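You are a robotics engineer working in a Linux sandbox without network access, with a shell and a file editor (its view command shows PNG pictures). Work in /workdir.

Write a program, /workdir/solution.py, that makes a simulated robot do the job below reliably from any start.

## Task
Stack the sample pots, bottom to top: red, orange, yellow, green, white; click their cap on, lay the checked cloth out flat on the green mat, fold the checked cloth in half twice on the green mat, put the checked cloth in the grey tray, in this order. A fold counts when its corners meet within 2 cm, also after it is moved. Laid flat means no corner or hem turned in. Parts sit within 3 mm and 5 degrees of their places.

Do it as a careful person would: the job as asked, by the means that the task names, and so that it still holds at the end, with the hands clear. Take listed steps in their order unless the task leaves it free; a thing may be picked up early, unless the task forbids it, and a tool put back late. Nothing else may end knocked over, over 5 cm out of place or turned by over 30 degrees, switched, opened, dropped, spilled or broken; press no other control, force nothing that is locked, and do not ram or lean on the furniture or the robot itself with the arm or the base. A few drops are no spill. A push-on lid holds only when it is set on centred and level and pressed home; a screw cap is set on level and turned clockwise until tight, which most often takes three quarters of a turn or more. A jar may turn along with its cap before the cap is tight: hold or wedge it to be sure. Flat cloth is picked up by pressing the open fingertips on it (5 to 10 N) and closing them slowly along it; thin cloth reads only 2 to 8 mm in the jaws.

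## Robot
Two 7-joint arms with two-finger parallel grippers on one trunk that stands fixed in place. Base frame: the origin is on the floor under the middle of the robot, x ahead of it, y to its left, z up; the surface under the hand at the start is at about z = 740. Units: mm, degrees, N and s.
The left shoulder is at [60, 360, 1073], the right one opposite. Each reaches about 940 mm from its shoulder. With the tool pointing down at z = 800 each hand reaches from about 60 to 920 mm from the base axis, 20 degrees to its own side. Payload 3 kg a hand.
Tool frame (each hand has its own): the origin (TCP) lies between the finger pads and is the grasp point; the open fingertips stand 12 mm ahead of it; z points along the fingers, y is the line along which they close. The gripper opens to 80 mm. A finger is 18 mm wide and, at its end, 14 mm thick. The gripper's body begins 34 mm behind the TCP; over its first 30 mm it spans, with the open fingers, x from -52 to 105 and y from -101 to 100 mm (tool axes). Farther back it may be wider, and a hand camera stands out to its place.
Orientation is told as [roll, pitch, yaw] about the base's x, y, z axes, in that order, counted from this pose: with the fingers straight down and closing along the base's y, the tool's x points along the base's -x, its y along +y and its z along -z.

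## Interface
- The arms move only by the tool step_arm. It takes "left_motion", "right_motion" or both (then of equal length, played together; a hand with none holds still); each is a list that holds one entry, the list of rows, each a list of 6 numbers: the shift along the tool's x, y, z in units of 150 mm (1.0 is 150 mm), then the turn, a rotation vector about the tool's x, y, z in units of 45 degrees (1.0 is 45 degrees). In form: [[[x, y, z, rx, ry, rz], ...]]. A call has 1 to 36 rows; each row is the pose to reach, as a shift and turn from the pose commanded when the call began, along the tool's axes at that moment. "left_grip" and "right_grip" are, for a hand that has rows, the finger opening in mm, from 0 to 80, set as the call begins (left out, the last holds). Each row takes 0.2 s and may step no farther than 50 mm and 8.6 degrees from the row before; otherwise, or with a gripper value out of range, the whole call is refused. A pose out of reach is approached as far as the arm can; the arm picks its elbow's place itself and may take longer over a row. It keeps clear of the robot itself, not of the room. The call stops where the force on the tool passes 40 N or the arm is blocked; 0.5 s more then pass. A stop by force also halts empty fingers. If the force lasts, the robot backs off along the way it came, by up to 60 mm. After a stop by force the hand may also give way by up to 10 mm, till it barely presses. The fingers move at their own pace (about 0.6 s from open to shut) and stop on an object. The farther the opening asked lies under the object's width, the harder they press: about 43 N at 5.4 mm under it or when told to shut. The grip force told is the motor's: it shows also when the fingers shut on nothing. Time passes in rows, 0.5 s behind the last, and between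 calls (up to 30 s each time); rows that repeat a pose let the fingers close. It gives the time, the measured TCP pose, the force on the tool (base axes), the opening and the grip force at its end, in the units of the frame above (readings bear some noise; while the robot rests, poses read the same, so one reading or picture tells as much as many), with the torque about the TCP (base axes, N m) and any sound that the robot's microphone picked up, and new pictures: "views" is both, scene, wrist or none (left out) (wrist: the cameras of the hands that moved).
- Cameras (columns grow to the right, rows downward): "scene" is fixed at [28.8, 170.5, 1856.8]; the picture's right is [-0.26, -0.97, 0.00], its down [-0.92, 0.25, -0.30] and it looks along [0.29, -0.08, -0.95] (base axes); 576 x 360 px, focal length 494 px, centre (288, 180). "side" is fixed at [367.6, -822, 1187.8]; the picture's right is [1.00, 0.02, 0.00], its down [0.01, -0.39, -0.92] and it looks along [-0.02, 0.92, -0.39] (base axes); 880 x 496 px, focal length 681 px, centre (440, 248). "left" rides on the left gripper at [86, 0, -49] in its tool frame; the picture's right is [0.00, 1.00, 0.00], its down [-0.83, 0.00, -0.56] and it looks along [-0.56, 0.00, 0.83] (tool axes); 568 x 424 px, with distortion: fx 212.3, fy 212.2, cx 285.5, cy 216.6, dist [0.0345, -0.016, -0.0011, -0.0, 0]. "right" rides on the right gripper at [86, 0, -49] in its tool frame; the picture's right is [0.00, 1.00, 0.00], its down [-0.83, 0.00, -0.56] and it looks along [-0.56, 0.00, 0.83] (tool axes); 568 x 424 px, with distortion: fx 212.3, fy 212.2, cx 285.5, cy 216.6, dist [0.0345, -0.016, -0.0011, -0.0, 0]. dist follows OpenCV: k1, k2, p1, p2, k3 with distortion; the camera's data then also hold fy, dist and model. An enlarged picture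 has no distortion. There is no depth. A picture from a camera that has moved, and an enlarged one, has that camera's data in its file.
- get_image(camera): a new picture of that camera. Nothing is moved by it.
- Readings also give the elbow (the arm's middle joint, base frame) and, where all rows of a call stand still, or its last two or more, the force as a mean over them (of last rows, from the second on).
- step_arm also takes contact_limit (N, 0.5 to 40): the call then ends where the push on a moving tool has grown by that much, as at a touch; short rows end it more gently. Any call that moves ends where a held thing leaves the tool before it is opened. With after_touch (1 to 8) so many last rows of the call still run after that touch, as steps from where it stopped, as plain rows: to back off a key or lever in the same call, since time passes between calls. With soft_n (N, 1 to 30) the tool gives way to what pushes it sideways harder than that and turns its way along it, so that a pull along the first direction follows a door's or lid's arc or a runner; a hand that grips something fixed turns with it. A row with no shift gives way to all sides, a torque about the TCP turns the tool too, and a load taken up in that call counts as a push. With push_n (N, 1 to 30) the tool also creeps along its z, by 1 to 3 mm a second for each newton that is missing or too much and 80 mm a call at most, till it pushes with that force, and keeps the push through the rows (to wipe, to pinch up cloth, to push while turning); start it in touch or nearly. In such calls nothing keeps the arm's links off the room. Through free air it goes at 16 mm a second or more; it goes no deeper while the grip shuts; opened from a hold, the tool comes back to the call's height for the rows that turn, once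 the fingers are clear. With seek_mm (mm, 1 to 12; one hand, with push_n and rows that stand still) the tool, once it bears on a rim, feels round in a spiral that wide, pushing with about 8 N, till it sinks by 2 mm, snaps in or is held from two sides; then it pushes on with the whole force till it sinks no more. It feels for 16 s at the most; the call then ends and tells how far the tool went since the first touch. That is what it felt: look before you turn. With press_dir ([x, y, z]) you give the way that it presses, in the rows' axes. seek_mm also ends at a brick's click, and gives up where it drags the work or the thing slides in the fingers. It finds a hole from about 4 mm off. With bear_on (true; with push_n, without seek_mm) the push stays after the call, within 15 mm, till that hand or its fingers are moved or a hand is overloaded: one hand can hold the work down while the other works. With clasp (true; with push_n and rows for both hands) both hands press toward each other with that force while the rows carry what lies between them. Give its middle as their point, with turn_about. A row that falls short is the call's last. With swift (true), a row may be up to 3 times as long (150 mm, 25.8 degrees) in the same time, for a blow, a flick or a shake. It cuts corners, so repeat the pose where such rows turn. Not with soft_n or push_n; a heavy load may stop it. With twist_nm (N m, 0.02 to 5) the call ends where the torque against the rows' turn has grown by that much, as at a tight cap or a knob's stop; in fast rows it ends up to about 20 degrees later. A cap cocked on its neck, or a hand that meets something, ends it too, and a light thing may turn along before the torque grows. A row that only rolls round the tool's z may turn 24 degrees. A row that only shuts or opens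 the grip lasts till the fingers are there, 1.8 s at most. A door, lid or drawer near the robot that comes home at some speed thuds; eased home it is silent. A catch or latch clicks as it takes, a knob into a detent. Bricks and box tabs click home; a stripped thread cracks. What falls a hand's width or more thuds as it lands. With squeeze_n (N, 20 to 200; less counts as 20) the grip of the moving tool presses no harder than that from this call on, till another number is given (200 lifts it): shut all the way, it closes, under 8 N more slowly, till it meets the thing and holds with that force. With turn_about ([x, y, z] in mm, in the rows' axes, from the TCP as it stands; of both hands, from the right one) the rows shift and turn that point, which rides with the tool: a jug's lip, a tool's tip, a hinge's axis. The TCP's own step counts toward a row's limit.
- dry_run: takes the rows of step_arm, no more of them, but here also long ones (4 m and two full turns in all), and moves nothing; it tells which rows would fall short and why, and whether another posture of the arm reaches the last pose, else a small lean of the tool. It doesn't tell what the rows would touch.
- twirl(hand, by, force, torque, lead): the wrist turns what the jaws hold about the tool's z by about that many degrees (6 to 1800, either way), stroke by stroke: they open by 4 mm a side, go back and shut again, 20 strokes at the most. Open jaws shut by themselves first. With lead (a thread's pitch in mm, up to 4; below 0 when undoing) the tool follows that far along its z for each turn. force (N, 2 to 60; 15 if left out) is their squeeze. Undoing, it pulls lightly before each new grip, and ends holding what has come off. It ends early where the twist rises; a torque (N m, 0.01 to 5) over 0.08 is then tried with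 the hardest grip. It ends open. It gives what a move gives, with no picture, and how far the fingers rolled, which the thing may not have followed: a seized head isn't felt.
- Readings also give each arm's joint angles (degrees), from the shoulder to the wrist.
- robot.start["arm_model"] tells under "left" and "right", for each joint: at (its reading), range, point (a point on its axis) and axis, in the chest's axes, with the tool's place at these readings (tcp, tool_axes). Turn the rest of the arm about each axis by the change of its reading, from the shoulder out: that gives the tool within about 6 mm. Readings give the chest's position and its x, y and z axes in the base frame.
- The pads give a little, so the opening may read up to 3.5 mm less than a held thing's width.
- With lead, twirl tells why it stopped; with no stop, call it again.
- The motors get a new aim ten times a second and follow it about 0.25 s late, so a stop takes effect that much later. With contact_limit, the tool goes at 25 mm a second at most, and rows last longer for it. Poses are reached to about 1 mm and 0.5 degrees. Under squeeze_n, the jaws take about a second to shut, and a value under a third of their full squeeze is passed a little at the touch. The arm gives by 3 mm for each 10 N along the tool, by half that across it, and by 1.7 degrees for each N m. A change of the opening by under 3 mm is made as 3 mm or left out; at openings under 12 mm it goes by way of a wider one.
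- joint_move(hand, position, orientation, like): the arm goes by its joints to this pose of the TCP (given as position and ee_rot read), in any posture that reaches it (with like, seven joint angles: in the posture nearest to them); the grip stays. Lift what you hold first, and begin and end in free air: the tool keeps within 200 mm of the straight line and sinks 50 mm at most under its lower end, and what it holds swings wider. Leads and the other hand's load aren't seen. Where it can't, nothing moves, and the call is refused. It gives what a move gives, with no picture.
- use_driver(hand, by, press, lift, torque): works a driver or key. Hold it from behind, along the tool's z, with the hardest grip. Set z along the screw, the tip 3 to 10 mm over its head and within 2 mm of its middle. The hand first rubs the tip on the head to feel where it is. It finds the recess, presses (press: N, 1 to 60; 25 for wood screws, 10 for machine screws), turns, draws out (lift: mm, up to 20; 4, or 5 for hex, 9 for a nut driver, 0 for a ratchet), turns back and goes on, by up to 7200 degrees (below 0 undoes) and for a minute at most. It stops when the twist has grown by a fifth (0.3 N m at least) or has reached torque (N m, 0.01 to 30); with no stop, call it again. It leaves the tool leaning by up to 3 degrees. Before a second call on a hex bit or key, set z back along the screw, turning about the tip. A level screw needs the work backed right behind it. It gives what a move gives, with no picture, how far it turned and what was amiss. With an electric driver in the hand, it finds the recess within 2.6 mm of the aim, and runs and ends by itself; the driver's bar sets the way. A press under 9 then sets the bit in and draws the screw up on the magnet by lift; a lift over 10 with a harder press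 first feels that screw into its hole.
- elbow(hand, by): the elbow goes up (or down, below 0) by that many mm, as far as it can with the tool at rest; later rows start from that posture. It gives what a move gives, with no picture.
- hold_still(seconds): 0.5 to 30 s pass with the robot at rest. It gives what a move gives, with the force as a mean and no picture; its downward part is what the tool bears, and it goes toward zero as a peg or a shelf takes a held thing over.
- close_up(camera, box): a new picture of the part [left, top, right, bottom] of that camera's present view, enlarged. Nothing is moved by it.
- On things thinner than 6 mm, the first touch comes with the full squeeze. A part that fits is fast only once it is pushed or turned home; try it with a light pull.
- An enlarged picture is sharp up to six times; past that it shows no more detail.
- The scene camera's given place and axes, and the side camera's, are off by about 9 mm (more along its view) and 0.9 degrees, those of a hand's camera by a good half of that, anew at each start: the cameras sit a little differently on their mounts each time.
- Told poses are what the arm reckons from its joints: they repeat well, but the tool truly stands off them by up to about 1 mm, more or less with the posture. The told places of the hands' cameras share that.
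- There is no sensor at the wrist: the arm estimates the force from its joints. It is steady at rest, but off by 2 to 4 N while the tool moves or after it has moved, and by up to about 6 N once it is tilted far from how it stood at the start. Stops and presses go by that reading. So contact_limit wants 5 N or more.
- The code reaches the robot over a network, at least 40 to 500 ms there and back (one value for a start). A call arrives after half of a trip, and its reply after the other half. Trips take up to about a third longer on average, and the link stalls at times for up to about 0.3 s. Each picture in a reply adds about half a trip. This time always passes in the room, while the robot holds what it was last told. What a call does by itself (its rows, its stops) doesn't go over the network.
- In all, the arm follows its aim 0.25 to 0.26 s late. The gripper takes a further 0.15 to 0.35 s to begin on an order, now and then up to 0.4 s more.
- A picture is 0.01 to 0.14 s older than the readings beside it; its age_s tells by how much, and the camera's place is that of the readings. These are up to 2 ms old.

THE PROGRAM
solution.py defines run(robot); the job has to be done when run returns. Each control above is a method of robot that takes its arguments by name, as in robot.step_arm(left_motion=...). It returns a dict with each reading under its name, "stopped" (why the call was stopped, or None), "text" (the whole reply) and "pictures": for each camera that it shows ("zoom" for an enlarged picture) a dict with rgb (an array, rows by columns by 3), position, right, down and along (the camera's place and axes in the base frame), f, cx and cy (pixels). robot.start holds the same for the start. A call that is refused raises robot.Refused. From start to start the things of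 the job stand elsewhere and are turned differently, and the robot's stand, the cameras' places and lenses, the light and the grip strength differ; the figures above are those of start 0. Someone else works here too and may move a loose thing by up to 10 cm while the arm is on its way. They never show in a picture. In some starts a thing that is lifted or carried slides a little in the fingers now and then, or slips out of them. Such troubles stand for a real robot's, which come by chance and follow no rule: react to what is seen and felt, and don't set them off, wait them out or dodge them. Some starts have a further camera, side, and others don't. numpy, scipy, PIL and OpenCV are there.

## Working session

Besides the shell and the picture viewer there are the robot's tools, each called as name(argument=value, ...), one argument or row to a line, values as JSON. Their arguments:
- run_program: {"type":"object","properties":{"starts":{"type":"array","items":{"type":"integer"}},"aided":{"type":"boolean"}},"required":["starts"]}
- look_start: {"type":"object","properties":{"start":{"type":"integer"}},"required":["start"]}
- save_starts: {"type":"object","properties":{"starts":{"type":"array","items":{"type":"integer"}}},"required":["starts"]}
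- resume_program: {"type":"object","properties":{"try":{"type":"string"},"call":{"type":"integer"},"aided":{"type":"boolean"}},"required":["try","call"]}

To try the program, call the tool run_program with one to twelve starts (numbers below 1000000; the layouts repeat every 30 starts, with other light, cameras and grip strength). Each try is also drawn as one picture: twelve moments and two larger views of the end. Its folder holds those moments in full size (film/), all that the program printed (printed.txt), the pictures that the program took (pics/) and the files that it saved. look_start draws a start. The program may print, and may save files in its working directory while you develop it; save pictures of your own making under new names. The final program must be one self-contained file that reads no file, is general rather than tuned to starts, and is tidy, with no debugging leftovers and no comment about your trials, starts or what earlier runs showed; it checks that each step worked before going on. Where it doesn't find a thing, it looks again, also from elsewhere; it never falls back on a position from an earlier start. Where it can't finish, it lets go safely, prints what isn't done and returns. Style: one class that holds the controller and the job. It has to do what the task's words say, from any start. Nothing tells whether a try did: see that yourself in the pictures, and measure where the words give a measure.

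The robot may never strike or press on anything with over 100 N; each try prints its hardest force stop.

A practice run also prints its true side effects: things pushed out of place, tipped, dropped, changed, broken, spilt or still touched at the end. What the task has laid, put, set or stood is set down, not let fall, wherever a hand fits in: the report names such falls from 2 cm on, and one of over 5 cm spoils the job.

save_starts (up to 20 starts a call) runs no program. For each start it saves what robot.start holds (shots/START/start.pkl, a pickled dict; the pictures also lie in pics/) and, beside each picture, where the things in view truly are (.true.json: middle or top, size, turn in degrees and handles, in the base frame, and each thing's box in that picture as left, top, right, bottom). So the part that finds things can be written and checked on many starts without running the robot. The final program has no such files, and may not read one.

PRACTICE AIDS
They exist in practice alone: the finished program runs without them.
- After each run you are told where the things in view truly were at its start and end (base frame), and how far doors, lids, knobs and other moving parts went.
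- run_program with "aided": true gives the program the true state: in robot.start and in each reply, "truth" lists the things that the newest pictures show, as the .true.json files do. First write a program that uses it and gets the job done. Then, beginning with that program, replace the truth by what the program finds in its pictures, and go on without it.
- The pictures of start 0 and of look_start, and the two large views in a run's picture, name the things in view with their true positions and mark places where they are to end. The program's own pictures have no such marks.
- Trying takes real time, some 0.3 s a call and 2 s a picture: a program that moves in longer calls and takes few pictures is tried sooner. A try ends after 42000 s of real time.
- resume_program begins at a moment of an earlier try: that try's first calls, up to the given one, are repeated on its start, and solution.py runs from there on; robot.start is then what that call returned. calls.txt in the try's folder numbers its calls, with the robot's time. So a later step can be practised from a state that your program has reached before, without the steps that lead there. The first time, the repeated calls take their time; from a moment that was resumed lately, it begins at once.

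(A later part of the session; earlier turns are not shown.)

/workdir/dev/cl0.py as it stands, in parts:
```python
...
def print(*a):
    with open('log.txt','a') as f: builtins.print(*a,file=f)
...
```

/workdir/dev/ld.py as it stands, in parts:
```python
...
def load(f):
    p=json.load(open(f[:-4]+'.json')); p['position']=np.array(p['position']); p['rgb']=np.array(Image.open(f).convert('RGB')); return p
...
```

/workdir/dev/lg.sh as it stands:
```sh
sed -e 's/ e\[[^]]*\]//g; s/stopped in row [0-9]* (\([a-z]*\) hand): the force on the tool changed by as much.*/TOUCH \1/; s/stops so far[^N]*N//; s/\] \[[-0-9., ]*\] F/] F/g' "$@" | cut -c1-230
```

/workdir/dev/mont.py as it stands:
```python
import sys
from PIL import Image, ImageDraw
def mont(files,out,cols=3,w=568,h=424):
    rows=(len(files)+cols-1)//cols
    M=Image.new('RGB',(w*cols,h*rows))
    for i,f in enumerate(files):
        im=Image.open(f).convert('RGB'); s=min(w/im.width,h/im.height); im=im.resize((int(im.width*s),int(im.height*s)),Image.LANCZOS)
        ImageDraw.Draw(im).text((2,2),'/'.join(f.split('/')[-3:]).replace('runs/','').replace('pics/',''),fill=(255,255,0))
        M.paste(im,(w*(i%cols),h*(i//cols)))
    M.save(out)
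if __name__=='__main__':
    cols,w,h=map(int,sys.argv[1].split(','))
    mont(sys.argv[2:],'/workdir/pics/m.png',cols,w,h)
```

```bash
cd /workdir && sed -n '/^def run/,$p' runs/011_start0/solution.py; sed -n '/^def run/,$p' runs/021_start7/solution.py; sed -n '/^def run/,$p' runs/022_start7/solution.py; ls runs/011_start0/*.png runs/008_start7/*.png; python3 dev/mont.py 6,320,260 runs/011_start{0,1,10,15}/[0-9]*.png runs/008_start7/[0-9]*.png
```

```text
def run(robot):
    b=C(robot); h='left'
    mode={10:0,15:1,3:2,8:3,0:4,1:5}[which(robot)]
    def J(t):
        o=b.last; m=re.search(r'limit at (\d+)',o['stopped'] or '')
        return f"{t}:{o[h+'_position'][2]},{o[h+'_force'][2]}"+(f' STOP{m[1]}' if m else '')
    R=[ori(0,3,90),ori(0,7,90),ori(0,14,90),ori(4,0,90),ori(3,7,90),ori(0,0,90)][mode]
    for p in ((660,300),(630,350),(600,250),(600,420),(330,170),(320,230),(310,290),(320,380),(330,440)):
        L=[]
        b.move({h:[(P(b.cmd[h][0],max(860,b.cmd[h][0][2])),None),(P(p,860),R),(P(p,759),R)]},grip=30)
        b.move({h:(P(p,744),R)},contact_limit=5,step=1); L.append(J('touch'))
        b.move({h:(b.pos(h)-V(0,0,2),None)},step=1); L.append(J('press'))
        b.move({h:(None,None)},grip=0); L.append(J('shut'))
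        b.move({h:(P(p,759),None)},grip=30)
        b.move({h:(None,None)},hold=5,push_n=6); L.append(J('push'))
        b.move({h:(None,None)},hold=5,push_n=6,grip=0); L.append(J('pushshut'))
        print('J',mode,p,[round(a) for a in b.last[h+'_joint angles']],*L)
    b.move({h:(P(p,800),R)})
def run(robot):
    b=D(robot)
    b.press({'left':(V(560,480),ori(3,0,0)),'right':(V(560,220),ori(0,15,-90))},opening=20,depth=1)
    b.move({h:(b.cmd[h][0]+V(35,0,0),None) for h in H},step=4,tag='drag')
    c=b.cl()
    i=np.argsort(-c[:,0]); near=dict(zip(H,sorted(i[:2],key=lambda k:-c[k,1]))); far=dict(zip(H,sorted(i[2:],key=lambda k:-c[k,1])))
    X=V(-1,0,0); Z=V(0,0,1); R={h:ori(0,15,90*SG[h]) for h in H}
    bite(b,{h:(c[near[h]]+V(0,-10*SG[h],0),R[h],X) for h in H},a=20); c=b.cl()
    p0={h:b.pos(h) for h in H}; p1={h:P(c[far[h]]-18*X+V(0,-10*SG[h],0),745)+tipoff(R[h]) for h in H}
    b.move({h:[(p0[h]+20*X+40*Z,R[h]),(P((p0[h]+p1[h])/2,755+140),R[h])] for h in H},step=25,tag='peak',grip=0); b.cl()
    b.move({h:(p1[h]-50*X+50*Z,R[h]) for h in H},step=20,tag='near'); c=b.cl()
    p1={h:P(c[far[h]]-18*X+V(0,-10*SG[h],0),745)+tipoff(R[h]) for h in H}
    b.move({h:(p1[h],R[h]) for h in H},step=12,tag='down'); b.cl()
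    b.shot('downL','left')
    b.move({h:(None,None) for h in H},grip=14); b.cl()
    b.move({h:(p1[h]+45*X,None) for h in H},step=8); b.cl()
    c=b.top('fold1')
    h='left'; Y=V(0,-1,0); Q=ori(0,0,0)
    xm=c[:,0].mean()+75; yl=c[:,1].max(); yr=c[:,1].min()
    b.move({'right':(V(450,-350,1000),None)})
    bite(b,{h:(V(xm,yl,740),Q,Y)},a=30,roll=2.5); c=b.cl(); yr=c[:,1].min()
    b.shot('pinch2',h)
    p0=b.pos(h); p1=V(xm,yr+24,759)
    b.move({h:[(p0+V(0,-20,40),Q),(P((p0+p1)/2,755+160),Q)]},step=25,tag='peak',grip=0); b.cl()
    zoom_at(b,'peak','side',V(xm,350,820),150)
    b.move({h:(p1+V(0,50,50),Q)},step=20,tag='near'); c=b.cl()
    zoom_at(b,'near','side',V(xm,200,780),100)
    b.move({h:(p1,Q)},step=12,tag='down'); b.cl()
    zoom_at(b,'down','side',V(xm,200,780),100)
    b.move({h:(None,None)},grip=16); b.cl()
    b.move({h:(p1+V(0,-50,0),None)},step=8); b.cl()
    b.top('fold2')
    zoom_at(b,'end','side',V(xm,200,780),100)
def run(robot):
    b=D(robot); h='right'
    b.move({'left':(V(500,560,1000),ori())})
    Q=ori(0,0,0); Y=V(0,1,0)
    b.press({h:(V(425,200),ori(0,0,90))},opening=70,depth=0.5)
    b.move({h:(b.cmd[h][0]+V(165,0,0),None)},step=10,tag='drag')
    c=b.cl(); xm=c[:,0].mean()+80
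    bite(b,{h:(V(xm,c[:,1].min(),740),Q,Y)},a=42,roll=3.2); c=b.cl()
    b.shot('pinch',h)
    p0=b.pos(h); p1=V(582,-67,764)+95*V(-.208,-.978,0); Q1=ori(0,0,-12)
    b.move({h:[(p0+V(0,15,50),Q),(p0+V(0,0,90),Q)]},step=15,tag='up',grip=0); b.cl()
    b.shot('up',h)
    b.move({h:[(V(590,-30,850),Q1),(p1+V(10,45,50),Q1)]},step=20,tag='over'); b.cl()
    b.shot('over',h); zoom_at(b,'over','side',V(580,-60,780),130)
    b.move({h:(p1,Q1)},step=10,tag='down'); b.cl()
    b.shot('down',h)
    b.move({h:(None,None)},grip=22); b.cl()
    b.move({h:(p1+V(0,0,120),None)},step=15); b.cl()
    zoom_at(b,'end','side',V(580,-60,760),110)
    b.move({h:(V(600,-67,950),ori(0,25,0))}); b.shot('end',h)
runs/008_start7/00_aR.png
runs/008_start7/01_aRup.png
runs/008_start7/02_aRdown.png
runs/008_start7/03_a.png
runs/008_start7/04_bR.png
runs/008_start7/05_bRup.png
runs/008_start7/06_bRdown.png
runs/008_start7/07_b.png
runs/008_start7/08_cR.png
runs/008_start7/09_cRup.png
runs/008_start7/10_cRdown.png
runs/008_start7/11_c.png
runs/008_start7/12_dR.png
runs/008_start7/13_dRup.png
runs/008_start7/14_dRdown.png
runs/008_start7/15_d.png
runs/008_start7/film.png
runs/011_start0/film.pngTraceback (most recent call last):
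  File "/workdir/dev/mont.py", line 13, in <module>
    mont(sys.argv[2:],'/workdir/pics/m.png',cols,w,h)
    ~~~~^^^^^^^^^^^^^^^^^^^^^^^^^^^^^^^^^^^^^^^^^^^^^
  File "/workdir/dev/mont.py", line 7, in mont
    im=Image.open(f).convert('RGB'); s=min(w/im.width,h/im.height); im=im.resize((int(im.width*s),int(im.height*s)),Image.LANCZOS)
       ~~~~~~~~~~^^^
    fp = builtins.open(filename, "rb")
FileNotFoundError: [Errno 2] No such file or directory: 'runs/011_start0/[0-9]*.png'
```

View /workdir/pics/m.png

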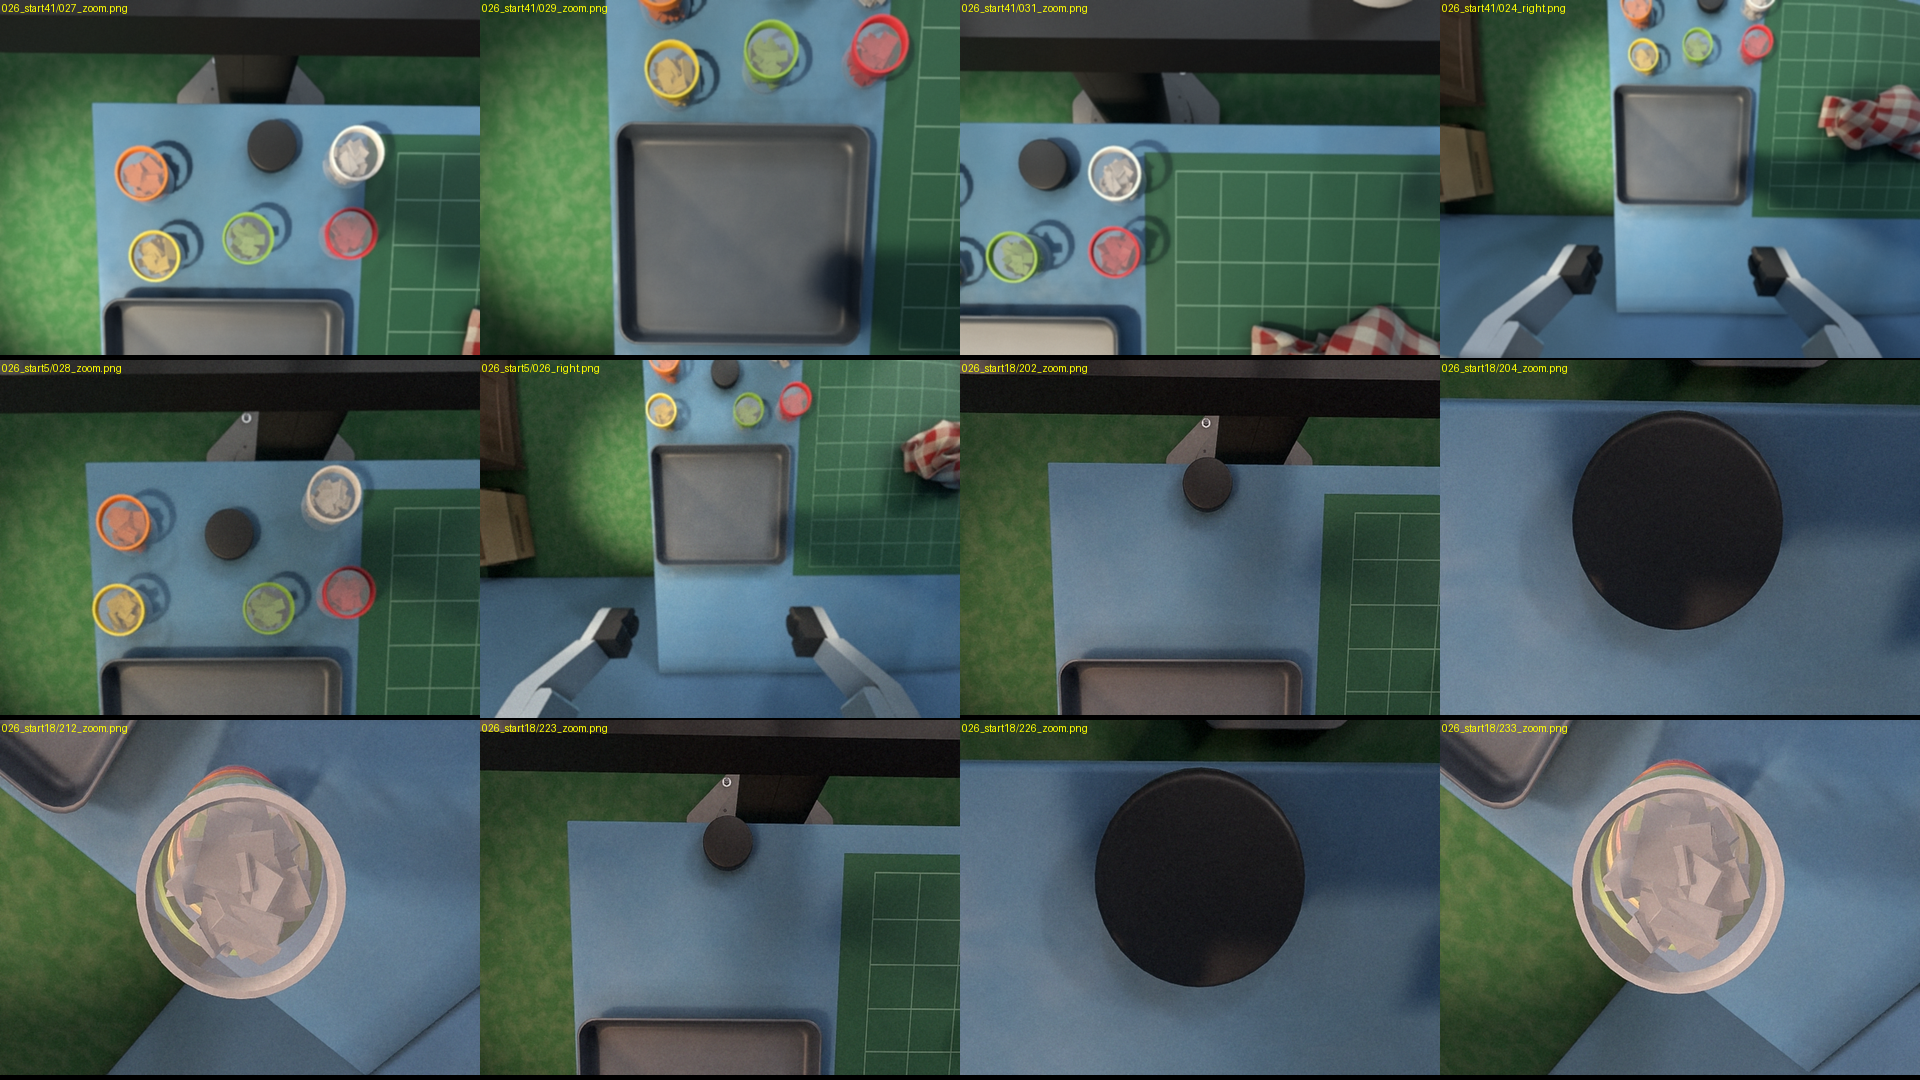

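```bash
cd /workdir && sed -n '/^def run/,$p' runs/007_start7/solution.py;  sed -n '/^def run/,$p' runs/009_start8/solution.py; python3 dev/mont.py 6,300,240 $(ls runs/00{4,6,7,9}_*/[0-9]*.png runs/008_start7/??_?.png 2>/dev/null)
```

```text
def run(robot):
    b=C(robot); T=b.truth; my=b.my; y0=my-65
    for name,ins,op,edge,tilt in (('v0',7,36,1,30),('v1',4,36,1,30),('v2',4,36,0,0),('v3',1,26,1,30)):
        c=b.cl(); i=np.argsort(c[:,0])[:2]; i=i[np.argsort(-c[i,1])]
        b.pinch({h:(c[k][:2]+V(ins,-ins*SG[h]),ori(0,0,-135*SG[h])) for h,k in zip(H,i)},opening=op,squeeze_n=200); b.cl()
        b.shot(name+'L','left',[185,200,385,350])
        hang={h:tilted(-90*SG[h],V(-1,-SG[h]),30) for h in H}
        w=175
        b.move({h:[(V(480,y0+SG[h]*w,950),ori(0,0,-100*SG[h])),(V(400,y0+SG[h]*w,1120),hang[h])] for h in H},step=35,tag='lift')
        b.move({h:(V(400,y0+SG[h]*225,1120),None) for h in H},step=3,contact_limit=6,tag='taut'); b.cl()
        w=(b.pos('left')[1]-b.pos('right')[1])/2-3
        b.shot(name+'Lup','left')
        end={h:tilted(-45*SG[h],V(-1,-SG[h]),tilt) for h in H}
        if edge: path=[(190,1120),(190,1000),(400,900),(560,800)]
        else: path=[(230,1120),(230,1095),(330,1060),(420,980),(560,800)]
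        b.move({h:[(V(x,y0+SG[h]*w,z),hang[h]) for x,z in path[:2]] for h in H},step=30,hold=3,tag='start'); b.cl()
        b.shot(name+'side','side')
        b.move({h:[(V(x,y0+SG[h]*w,z),hang[h]) for x,z in path[2:]]+[(V(630,y0+SG[h]*(w-(0 if tilt else 4)),766 if tilt else 757),end[h])] for h in H},step=25,tag='laid'); b.cl()
        b.move({h:(None,None) for h in H},grip=14 if tilt else 40); b.cl()
        b.move({h:(b.cmd[h][0]+V(20,20*SG[h],15),None) for h in H},step=8)
        b.top(name)
def run(robot):
    b=C(robot); h='left'
    def J(t):
        o=b.last; print('J',t,o['time_s'],o[h+'_position'],o[h+'_force'],[round(a) for a in o[h+'_joint angles']],(o['stopped'] or '')[:70])
    for p,yaw in (((313,554),-135),((330,360),-90),((620,500),-90)):
        R=ori(0,0,yaw)
        b.move({h:[(P(b.cmd[h][0],900),None),(P(p,900),R)]},grip=30); J('over')
        b.move({h:(P(p,766),R)}); J('low')
        for i in range(2): b.move({h:(None,None)},hold=3); J('hold')
        b.move({h:(P(p,744),R)},contact_limit=6,step=3); J('touch')
        b.move({h:(b.pos(h)-V(0,0,2.5),None)}); J('press')
        for i in range(2): b.move({h:(None,None)},hold=3); J('hold')
        b.move({h:(b.cmd[h][0]+V(15,0,0),None)},step=8); J('slide')
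        b.move({h:(None,None)},grip=0); J('shut')
        b.move({h:(None,None)},grip=30); J('open')
        b.move({h:(None,None)},hold=2,push_n=7); J('push')
        b.move({h:(None,None)},hold=5,push_n=7,grip=0); J('pushshut')
        b.move({h:(P(p,800),R)}); J('up')
```

View /workdir/pics/m.png

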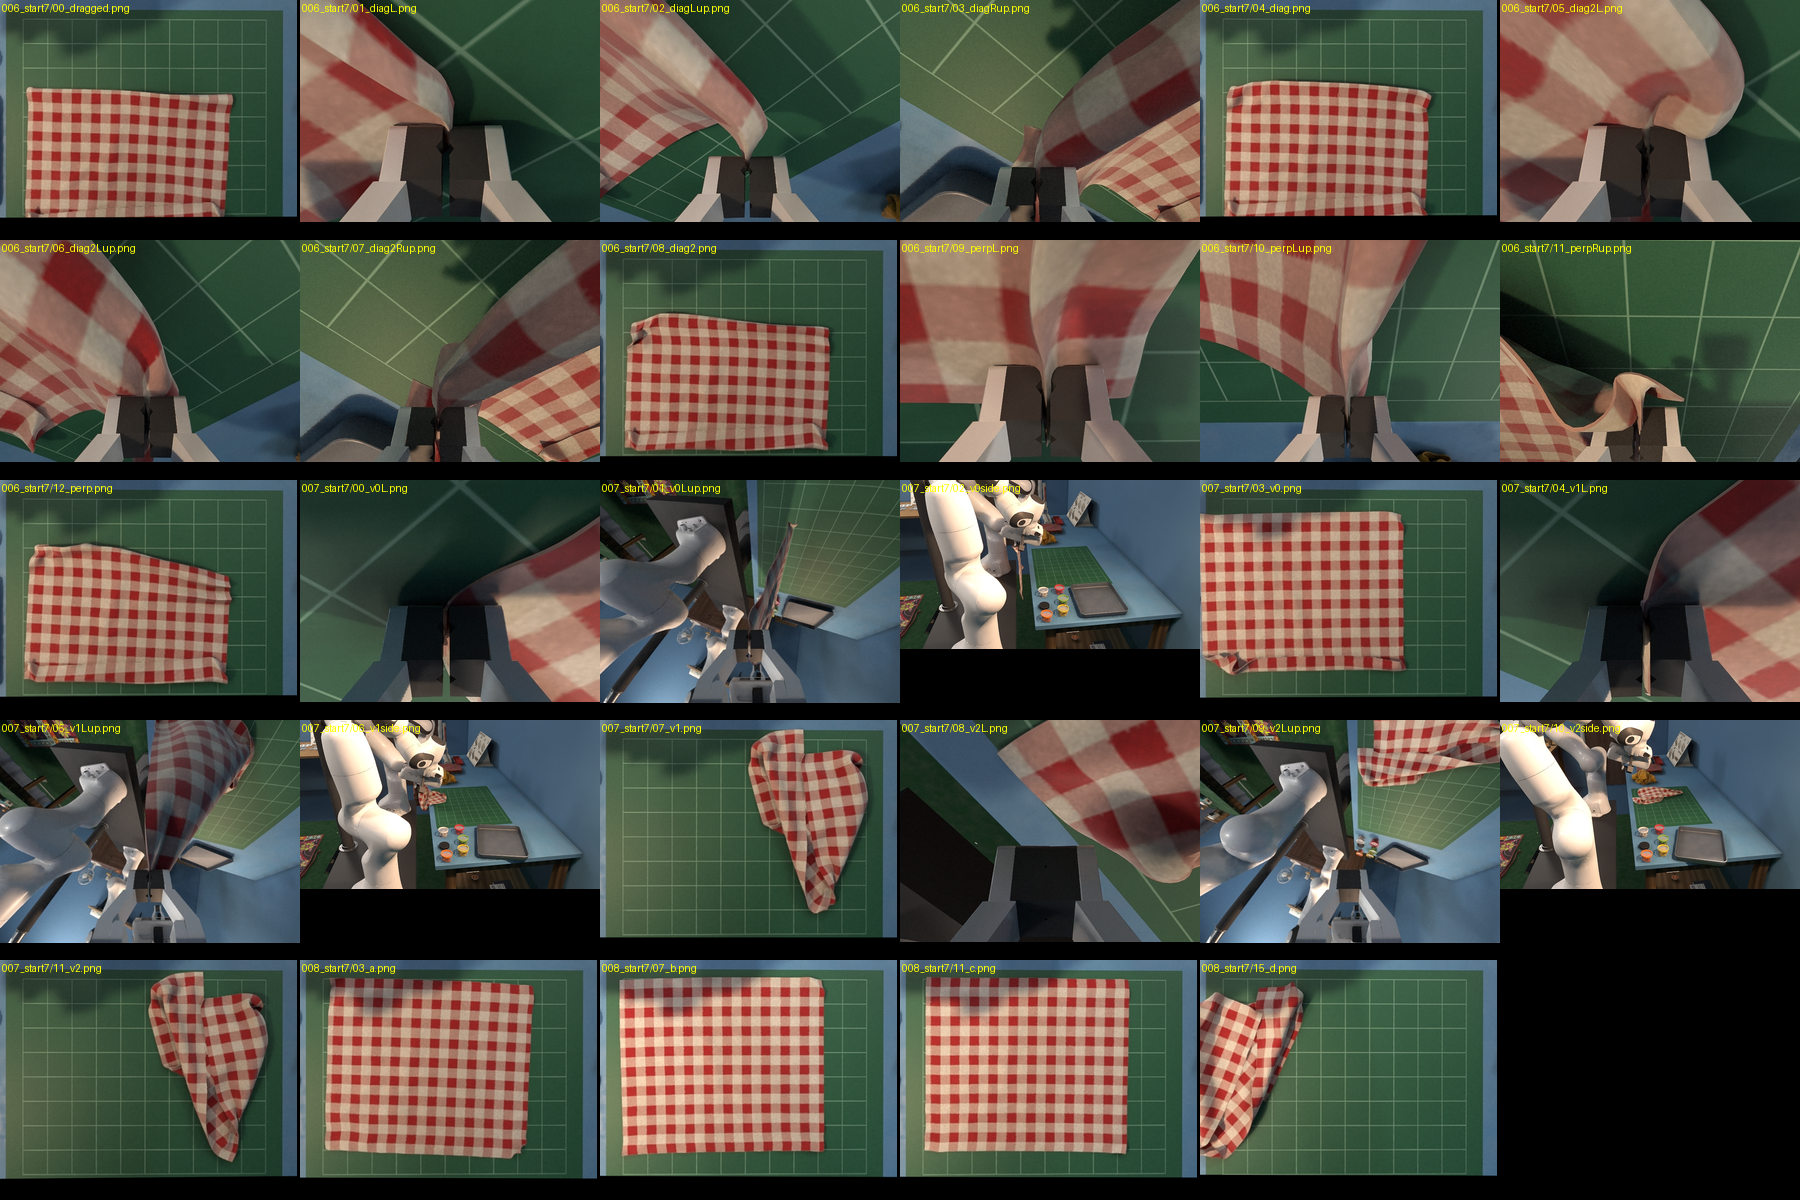

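```bash
cd /workdir && sed -n '/^def run/,$p' runs/008_start7/solution.py;  sed -n '/^def run/,$p' runs/005_start7/solution.py; ls runs/005_start7/pics/*.png | wc -l;  ls runs/005_start7/pics/*zoom.png; python3 dev/mont.py 5,360,270 $(ls runs/005_*/pics/*zoom.png)
```

```text
def run(robot):
    b=C(robot); T=b.truth; my=b.my; y0=my-45
    b.press({'left':(V(450,460),ori()),'right':(V(450,170),ori())},opening=40,depth=2)
    b.move({h:(b.cmd[h][0]+V(10,45,0),None) for h in H},step=10,tag='drag')
    for name,kind,ins,op,rel in (('a','diag',(6,6),36,'open'),('b','diag',(5,5),30,'slide'),('c','perp',(0,10),36,'slide'),('d','diag',(13,13),24,'press'),('e','perp',(0,10),30,'open')):
        y1=-135 if kind=='diag' else -90; y2=-45 if kind=='diag' else -90
        for att in range(3):
            c=b.cl(); i=np.argsort(c[:,0])[:2]; i=i[np.argsort(-c[i,1])]
            if np.linalg.norm(c[i[0]]-c[i[1]])<300: return
            inw={h:unit(V(1,-SG[h],0)) if kind=='diag' else V(1,0,0) for h in H}
            b.press({h:(c[k][:2]+V(ins[0],-ins[1]*SG[h])+inw[h][:2]*6*att,tilted(y1*SG[h],inw[h],1.0)) for h,k in zip(H,i)},opening=op,depth=3)
            b.move({h:(b.cmd[h][0]*V(1,1,0)+V(0,0,b.pos(h)[2]-2.5)+inw[h]*op/2,None) for h in H},step=10,tag='slack')
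            o=b.move({h:(None,None) for h in H},grip=0,tag='shut',squeeze_n=200); b.cl()
            if min(o['left_opening'],o['right_opening'])>0.7: break
            b.move({h:(None,None) for h in H},grip=op)
        b.shot(name+'R','right',[185,200,385,350])
        hang={h:tilted(-90*SG[h],V(-1,0),20) for h in H}
        w=185
        b.move({h:[(V(480,y0+SG[h]*w,950),ori(0,0,-90*SG[h])),(V(400,y0+SG[h]*w,1120),hang[h])] for h in H},step=35,tag='lift')
        o=b.move({h:(V(400,y0+SG[h]*225,1120),None) for h in H},step=3,contact_limit=6,tag='taut'); b.cl()
        w=(b.pos('left')[1]-b.pos('right')[1])/2-4
        b.shot(name+'Rup','right',[135,130,435,350])
        end={h:tilted(y2*SG[h]) for h in H}
        path=[(190,1120),(190,1020),(400,900),(560,800)]
        b.move({h:[(V(x,y0+SG[h]*w,z),hang[h]) for x,z in path]+[(V(640,y0+SG[h]*(w-2),757),end[h])] for h in H},step=30,tag='laid'); b.cl()
        b.shot(name+'Rdown','right',[135,130,435,350])
        out={h:unit(V(1,SG[h],0)) if kind=='diag' else V(1,0,0) for h in H}
        if rel=='press': b.move({h:(P(b.cmd[h][0],752),None) for h in H},tag='press')
        b.move({h:(None,None) for h in H},grip={'open':44,'slide':14,'press':30}[rel]); b.cl()
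        if rel=='slide': b.move({h:(b.cmd[h][0]+out[h]*25+V(0,0,6),None) for h in H},step=8)
        b.top(name)
def run(robot):
    b=C(robot); T=b.truth
    my=T['grey tray']['centre'][1]+440
    b.move({'left':([420,my+260,1050],ori())})
    for p,R in [([480,my-220,960],ori(0,10,30)),([450,my-180,900],ori(0,0,110)),([480,my-200,900],ori(0,0,-40)),([440,my-160,980],ori(0,30,45))]:
        b.save('calR',b.move({'right':(p,R)},views='wrist'))
    b.move({'right':([450,my-450,1050],ori())})
    for p,R in [([560,my,1000],ori(0,30,0)),([560,my+60,900],ori(0,0,70)),([560,my-30,900],ori(0,0,-90)),([560,my,900],ori(0,0,0))]:
        b.save('calL',b.move({'left':(p,R)},views='wrist'))
    b.top(my,'heap')
    c=b.cl(); m=V(*T['checked cloth']['centre'])
    u=(m-c[3])[:2]; u/=np.linalg.norm(u)
    b.pinch({'left':(c[3][:2]+20*u,ori(0,0,0))})
    b.move({'left':[(V(*b.cmd['left'][0][:2],900),None),(V(500,my-200,1290),ori())]},step=40,hold=3); b.cl('hung')
    b.move({'left':[(V(500,my-200,1250),None),(V(500,my+290,800),None)]},step=30); c=b.cl('laid')
    b.move({'right':([480,my-160,1000],ori(0,0,60))},grip=80)
    b.save('kite',b.call('close_up',camera='right',box=[100,0,470,280]))
    u=(b.pos('left')-c[1])[:2]; u/=np.linalg.norm(u)
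    b.pinch({'right':(c[1][:2]+22*u,ori(0,0,0))}); b.cl()
    y0=my-40
    b.move({'left':(V(420,y0+190,1040),None),'right':(V(420,y0-190,1040),None)},step=30,hold=2); b.cl('diag')
    b.move({'left':(V(420,y0+240,1040),None),'right':(V(420,y0-240,1040),None)},step=3,contact_limit=6,views='wrist'); b.cl('taut')
    w=(b.pos('left')[1]-b.pos('right')[1])/2-8
    b.move({'left':[(V(380,y0+w,1000),None),(V(620,y0+w,775),None)],'right':[(V(380,y0-w,1000),None),(V(620,y0-w,775),None)]},step=25); b.cl('tri')
    b.move({'left':(None,None),'right':(None,None)},grip=40)
    b.move({'right':[(b.pos('right')+V(0,0,100),None),([450,my-450,1050],ori())]})
    b.top(my,'tri'); c=b.cl()
    k=0 if c[0][0]<c[2][0] else 2
    m=V(*T['checked cloth']['centre'])
    def ins(i): 
        u=(m-c[i])[:2]; return c[i][:2]+22*u/np.linalg.norm(u)
    if k==0: b.pinch({'left':(ins(3),ori()),'right':(ins(0),ori())})
    else: b.pinch({'left':(ins(2),ori()),'right':(ins(1),ori())})
    b.move({'left':(V(400,y0+130,1120),None),'right':(V(400,y0-130,1120),None)},step=30,hold=2); b.cl('edge')
    b.move({'left':(V(400,y0+200,1120),None),'right':(V(400,y0-200,1120),None)},step=3,contact_limit=6,views='wrist'); b.cl('taut')
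    b.call('get_image',camera='side')
    w=(b.pos('left')[1]-b.pos('right')[1])/2-5
    b.move({'left':[(V(310,y0+w,1080),None),(V(650,y0+w,770),None)],'right':[(V(310,y0-w,1080),None),(V(650,y0-w,770),None)]},step=25,views='wrist'); b.cl('flat')
    b.move({'left':(None,None),'right':(None,None)},grip=40)
    b.move({'right':[(b.pos('right')+V(0,0,100),None),([450,my-450,1050],ori())]})
    b.top(my,'flat'); c=b.cl()
23
runs/005_start7/pics/017_zoom.png
runs/005_start7/pics/028_zoom.png
runs/005_start7/pics/044_zoom.png
runs/005_start7/pics/063_zoom.png
```

View /workdir/pics/m.png

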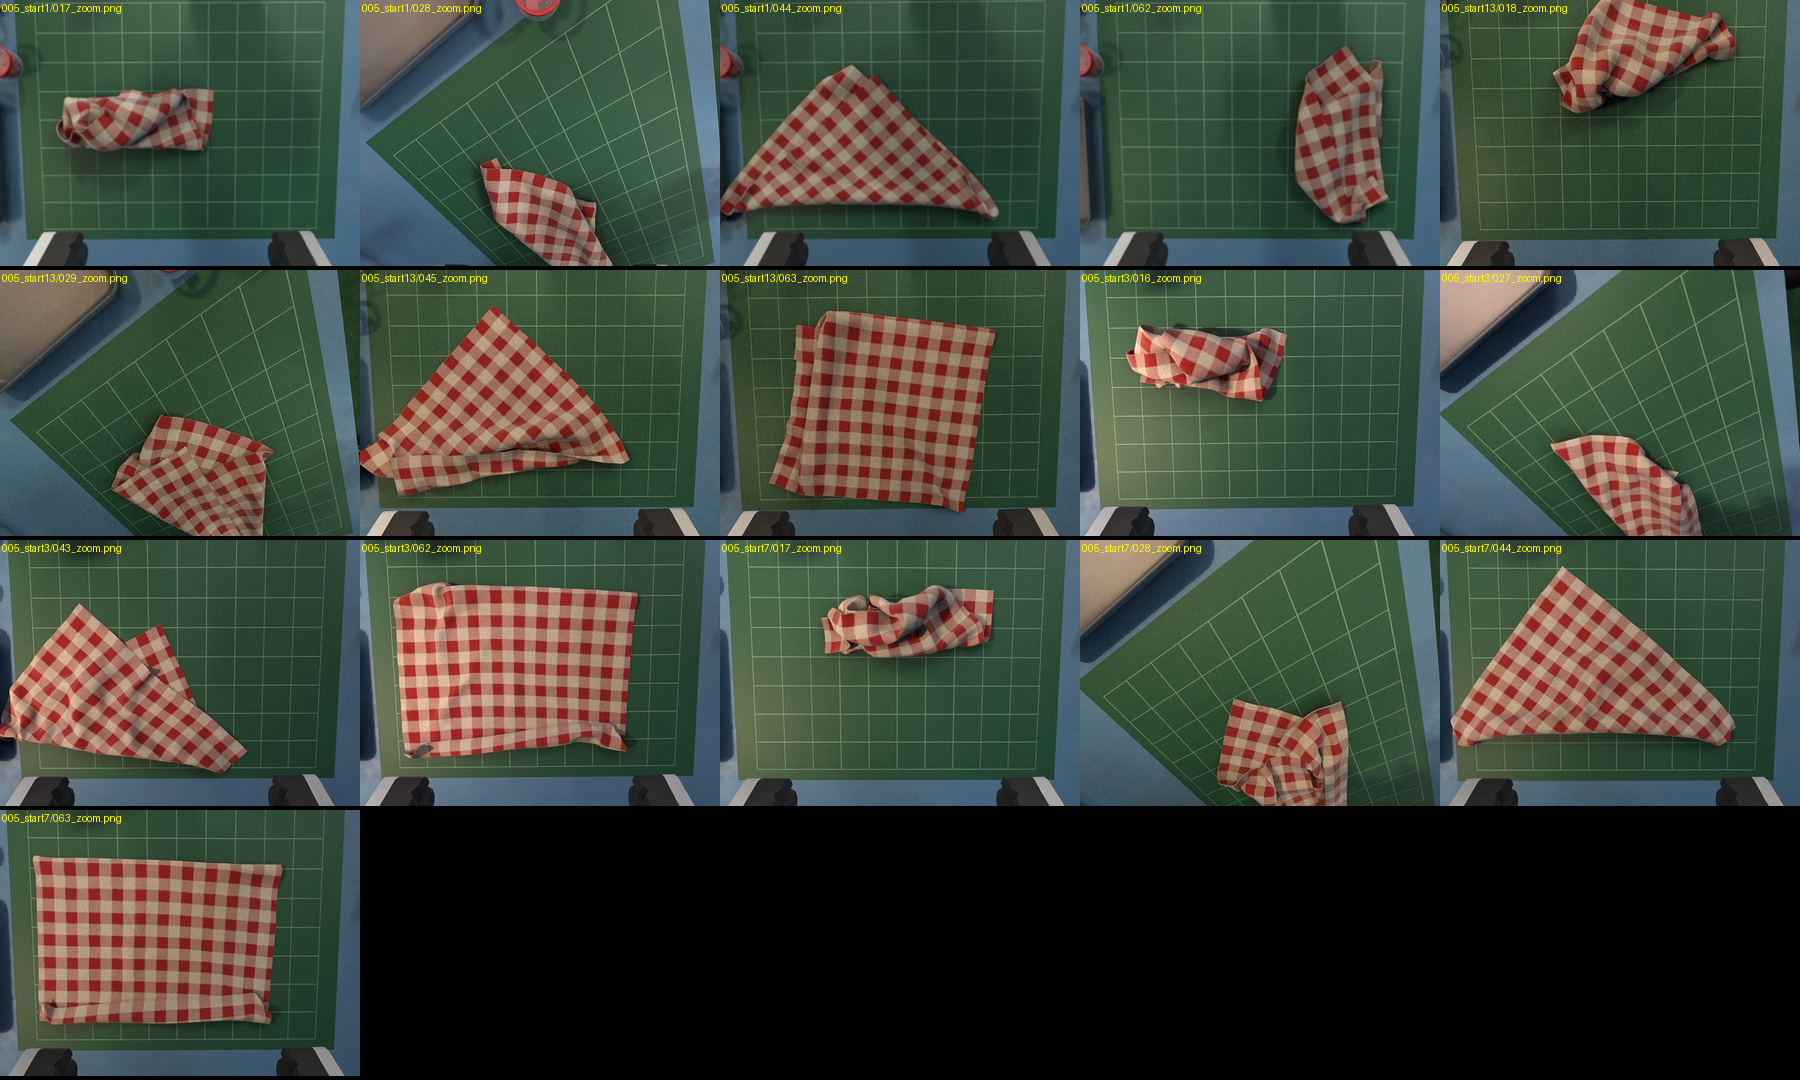

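```bash
cd /workdir && sh dev/lg.sh runs/021_start7/log.txt | cut -c1-200 | sed -n 7,36p; python3 -c "
import pickle
S=pickle.load(open('shots/0/start.pkl','rb'))
m=S['arm_model']['right']; print(m)"
```

```text
over 323.3 l [678.4, 544.4, 767.3] F[1.0, 0.2, 0.4] o27.7 g0.1 r [675.5, 165.4, 767.0] F[0.0, 0.6, -1.1] o28.1 g0.1
touch 326.3 l [678.5, 543.7, 754.9] F[2.0, 0.8, 2.1] o27.7 g0.0 TOUCH left
touch 329.4 r [675.9, 165.5, 755.3] F[2.3, -0.2, -0.5] o28.1 g0.0 TOUCH right
press 330.7 l [678.6, 543.8, 754.7] F[0.8, 0.4, 4.7] o27.9 g0.2 r [676.1, 165.7, 755.1] F[1.5, -0.7, 1.9] o28.1 g0.2
 332.3 l [678.1, 543.9, 754.6] F[1.2, 1.1, 6.8] o23.0 g0.4 r [676.4, 165.9, 755.0] F[0.3, -0.3, 4.7] o23.1 g0.7
 333.9 l [678.5, 543.7, 754.5] F[-0.7, 2.2, 11.3] o18.0 g1.2 r [677.6, 166.1, 755.2] F[1.7, -0.5, 6.2] o27.9 g0.2
 335.4 l [678.5, 543.7, 754.6] F[-1.0, -0.5, 15.4] o11.4 g1.4 r [676.4, 166.2, 755.2] F[2.9, 0.3, 8.4] o11.2 g1.3
shut 337.0 l [678.9, 543.6, 754.7] F[-0.4, 0.5, 18.1] o3.1 g8.8 r [676.1, 166.0, 755.2] F[-0.6, 0.7, 10.4] o2.6 g7.4
   cloth shut [[677, 160, 741], [338, 160, 741], [352, 575, 741], [679, 544, 757]] 0.98 757.0 [339. 415. 329. 384.]
   cloth  [[677, 160, 741], [338, 160, 741], [352, 575, 741], [679, 544, 757]] 0.98 757.0 [339. 415. 329. 384.]
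peak 340.5 l [523.7, 550.8, 886.5] F[1.0, -2.1, 1.0] o2.0 g5.0 r [516.4, 168.6, 885.4] F[0.4, -0.4, -1.1] o2.0 g6.3
   cloth  [[516, 147, 877], [338, 162, 741], [349, 574, 741], [523, 551, 889]] 0.59 889.0 [225. 412. 230. 404.]
near 342.8 l [419.6, 559.3, 808.5] F[1.1, -1.9, 1.8] o2.0 g4.9 r [405.1, 175.3, 808.5] F[1.3, 2.0, -2.0] o2.0 g5.6
   cloth  [[406, 154, 800], [338, 162, 741], [349, 574, 741], [419, 560, 810]] 0.53 810.0 [ 90. 412.  99. 406.]
down 345.2 l [366.1, 558.2, 758.7] F[2.5, -0.1, 2.2] o2.2 g5.1 r [355.1, 177.8, 758.7] F[1.9, -0.2, -1.3] o2.0 g5.9
   cloth  [[354, 158, 753], [337, 162, 741], [336, 575, 741], [366, 558, 760]] 0.51 760.0 [ 21. 413.  39. 400.]
 352.4 l [366.4, 558.1, 758.7] F[2.2, 0.6, 1.8] o14.3 g0.2 r [354.9, 178.6, 758.9] F[1.6, -0.9, -1.4] o14.1 g0.1
   cloth  [[350, 160, 755], [337, 163, 741], [337, 575, 741], [361, 558, 760]] 0.52 760.0 [ 19. 412.  35. 398.]
 354.5 l [321.7, 558.2, 758.6] F[1.7, -0.3, 0.8] o14.3 g0.1 r [311.3, 177.0, 759.1] F[1.6, 0.1, -1.6] o14.1 g0.1
   cloth  [[342, 160, 745], [337, 163, 741], [336, 575, 741], [340, 564, 744]] 0.52 752.0 [  7. 412.  12. 404.]
 358.7 l [558.7, 396.8, 1130.5] F[2.5, -1.0, 1.1] o14.3 g0.2 r [449.0, -56.8, 999.5] F[0.8, -1.2, -1.2] o14.1 g0.1
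   cloth fold1 [[342, 160, 745], [337, 163, 741], [336, 575, 741], [341, 564, 748]] 0.52 752.0 [  7. 412.  14. 404.]
 362.6 r [449.5, -348.1, 999.0] F[1.2, 0.0, -1.6] o14.1 g0.0
over 366.7 l [414.5, 562.1, 764.7] F[1.2, -0.1, 1.8] o38.2 g0.1
touch 369.6 l [415.0, 563.9, 753.7] F[1.0, 0.3, 1.5] o38.2 g0.0 TOUCH left
press 370.9 l [414.8, 563.9, 753.5] F[2.7, -1.6, 7.1] o37.9 g0.1
 372.5 l [414.7, 564.7, 753.4] F[2.1, -0.9, 10.0] o33.0 g0.0
 374.1 l [414.2, 565.6, 753.2] F[3.3, 0.0, 14.1] o27.0 g0.7
 375.7 l [413.9, 564.8, 753.4] F[0.8, 1.0, 18.8] o22.3 g0.6
 377.5 l [412.5, 563.5, 753.6] F[0.8, -0.1, 5.4] o17.3 g0.1  stopped in row 1 (left hand): the force on the tool passed its limit at 66 N (the readings are from after the stop); the commanded pose is 
{'at': [22.71, -1.88, 5.24, 127.75, 0.19, 54.13, 27.76], 'range': [[-164.0, 164.0], [-99.0, 99.0], [-164.0, 164.0], [6.0, 174.0], [-164.0, 164.0], [-33.0, 179.0], [-209.0, 119.0]], 'point': [[60.0, -360.0, 0.0], [60.0, -360.0, 0.0], [50.4, -364.0, 315.8], [123.3, -325.4, 318.5], [441.1, -157.3, 160.4], [441.1, -157.3, 160.4], [518.9, -116.3, 53.3]], 'axis': [[0.0, 0.0, 1.0], [-0.3861, 0.9225, 0.0], [-0.0303, -0.0127, 0.9995], [-0.4686, 0.8834, -0.003], [0.7167, 0.3782, -0.586], [-0.4668, 0.8843, -0.0002], [0.0, -0.0003, -1.0]], 'slides': [False, False, False, False, False, False, False], 'tcp': [518.9, -116.3, -46.7], 'tool_axes': [[-1.0, -0.0012, 0.0], [-0.0012, 1.0, -0.0003], [0.0, -0.0003, -1.0]]}
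```

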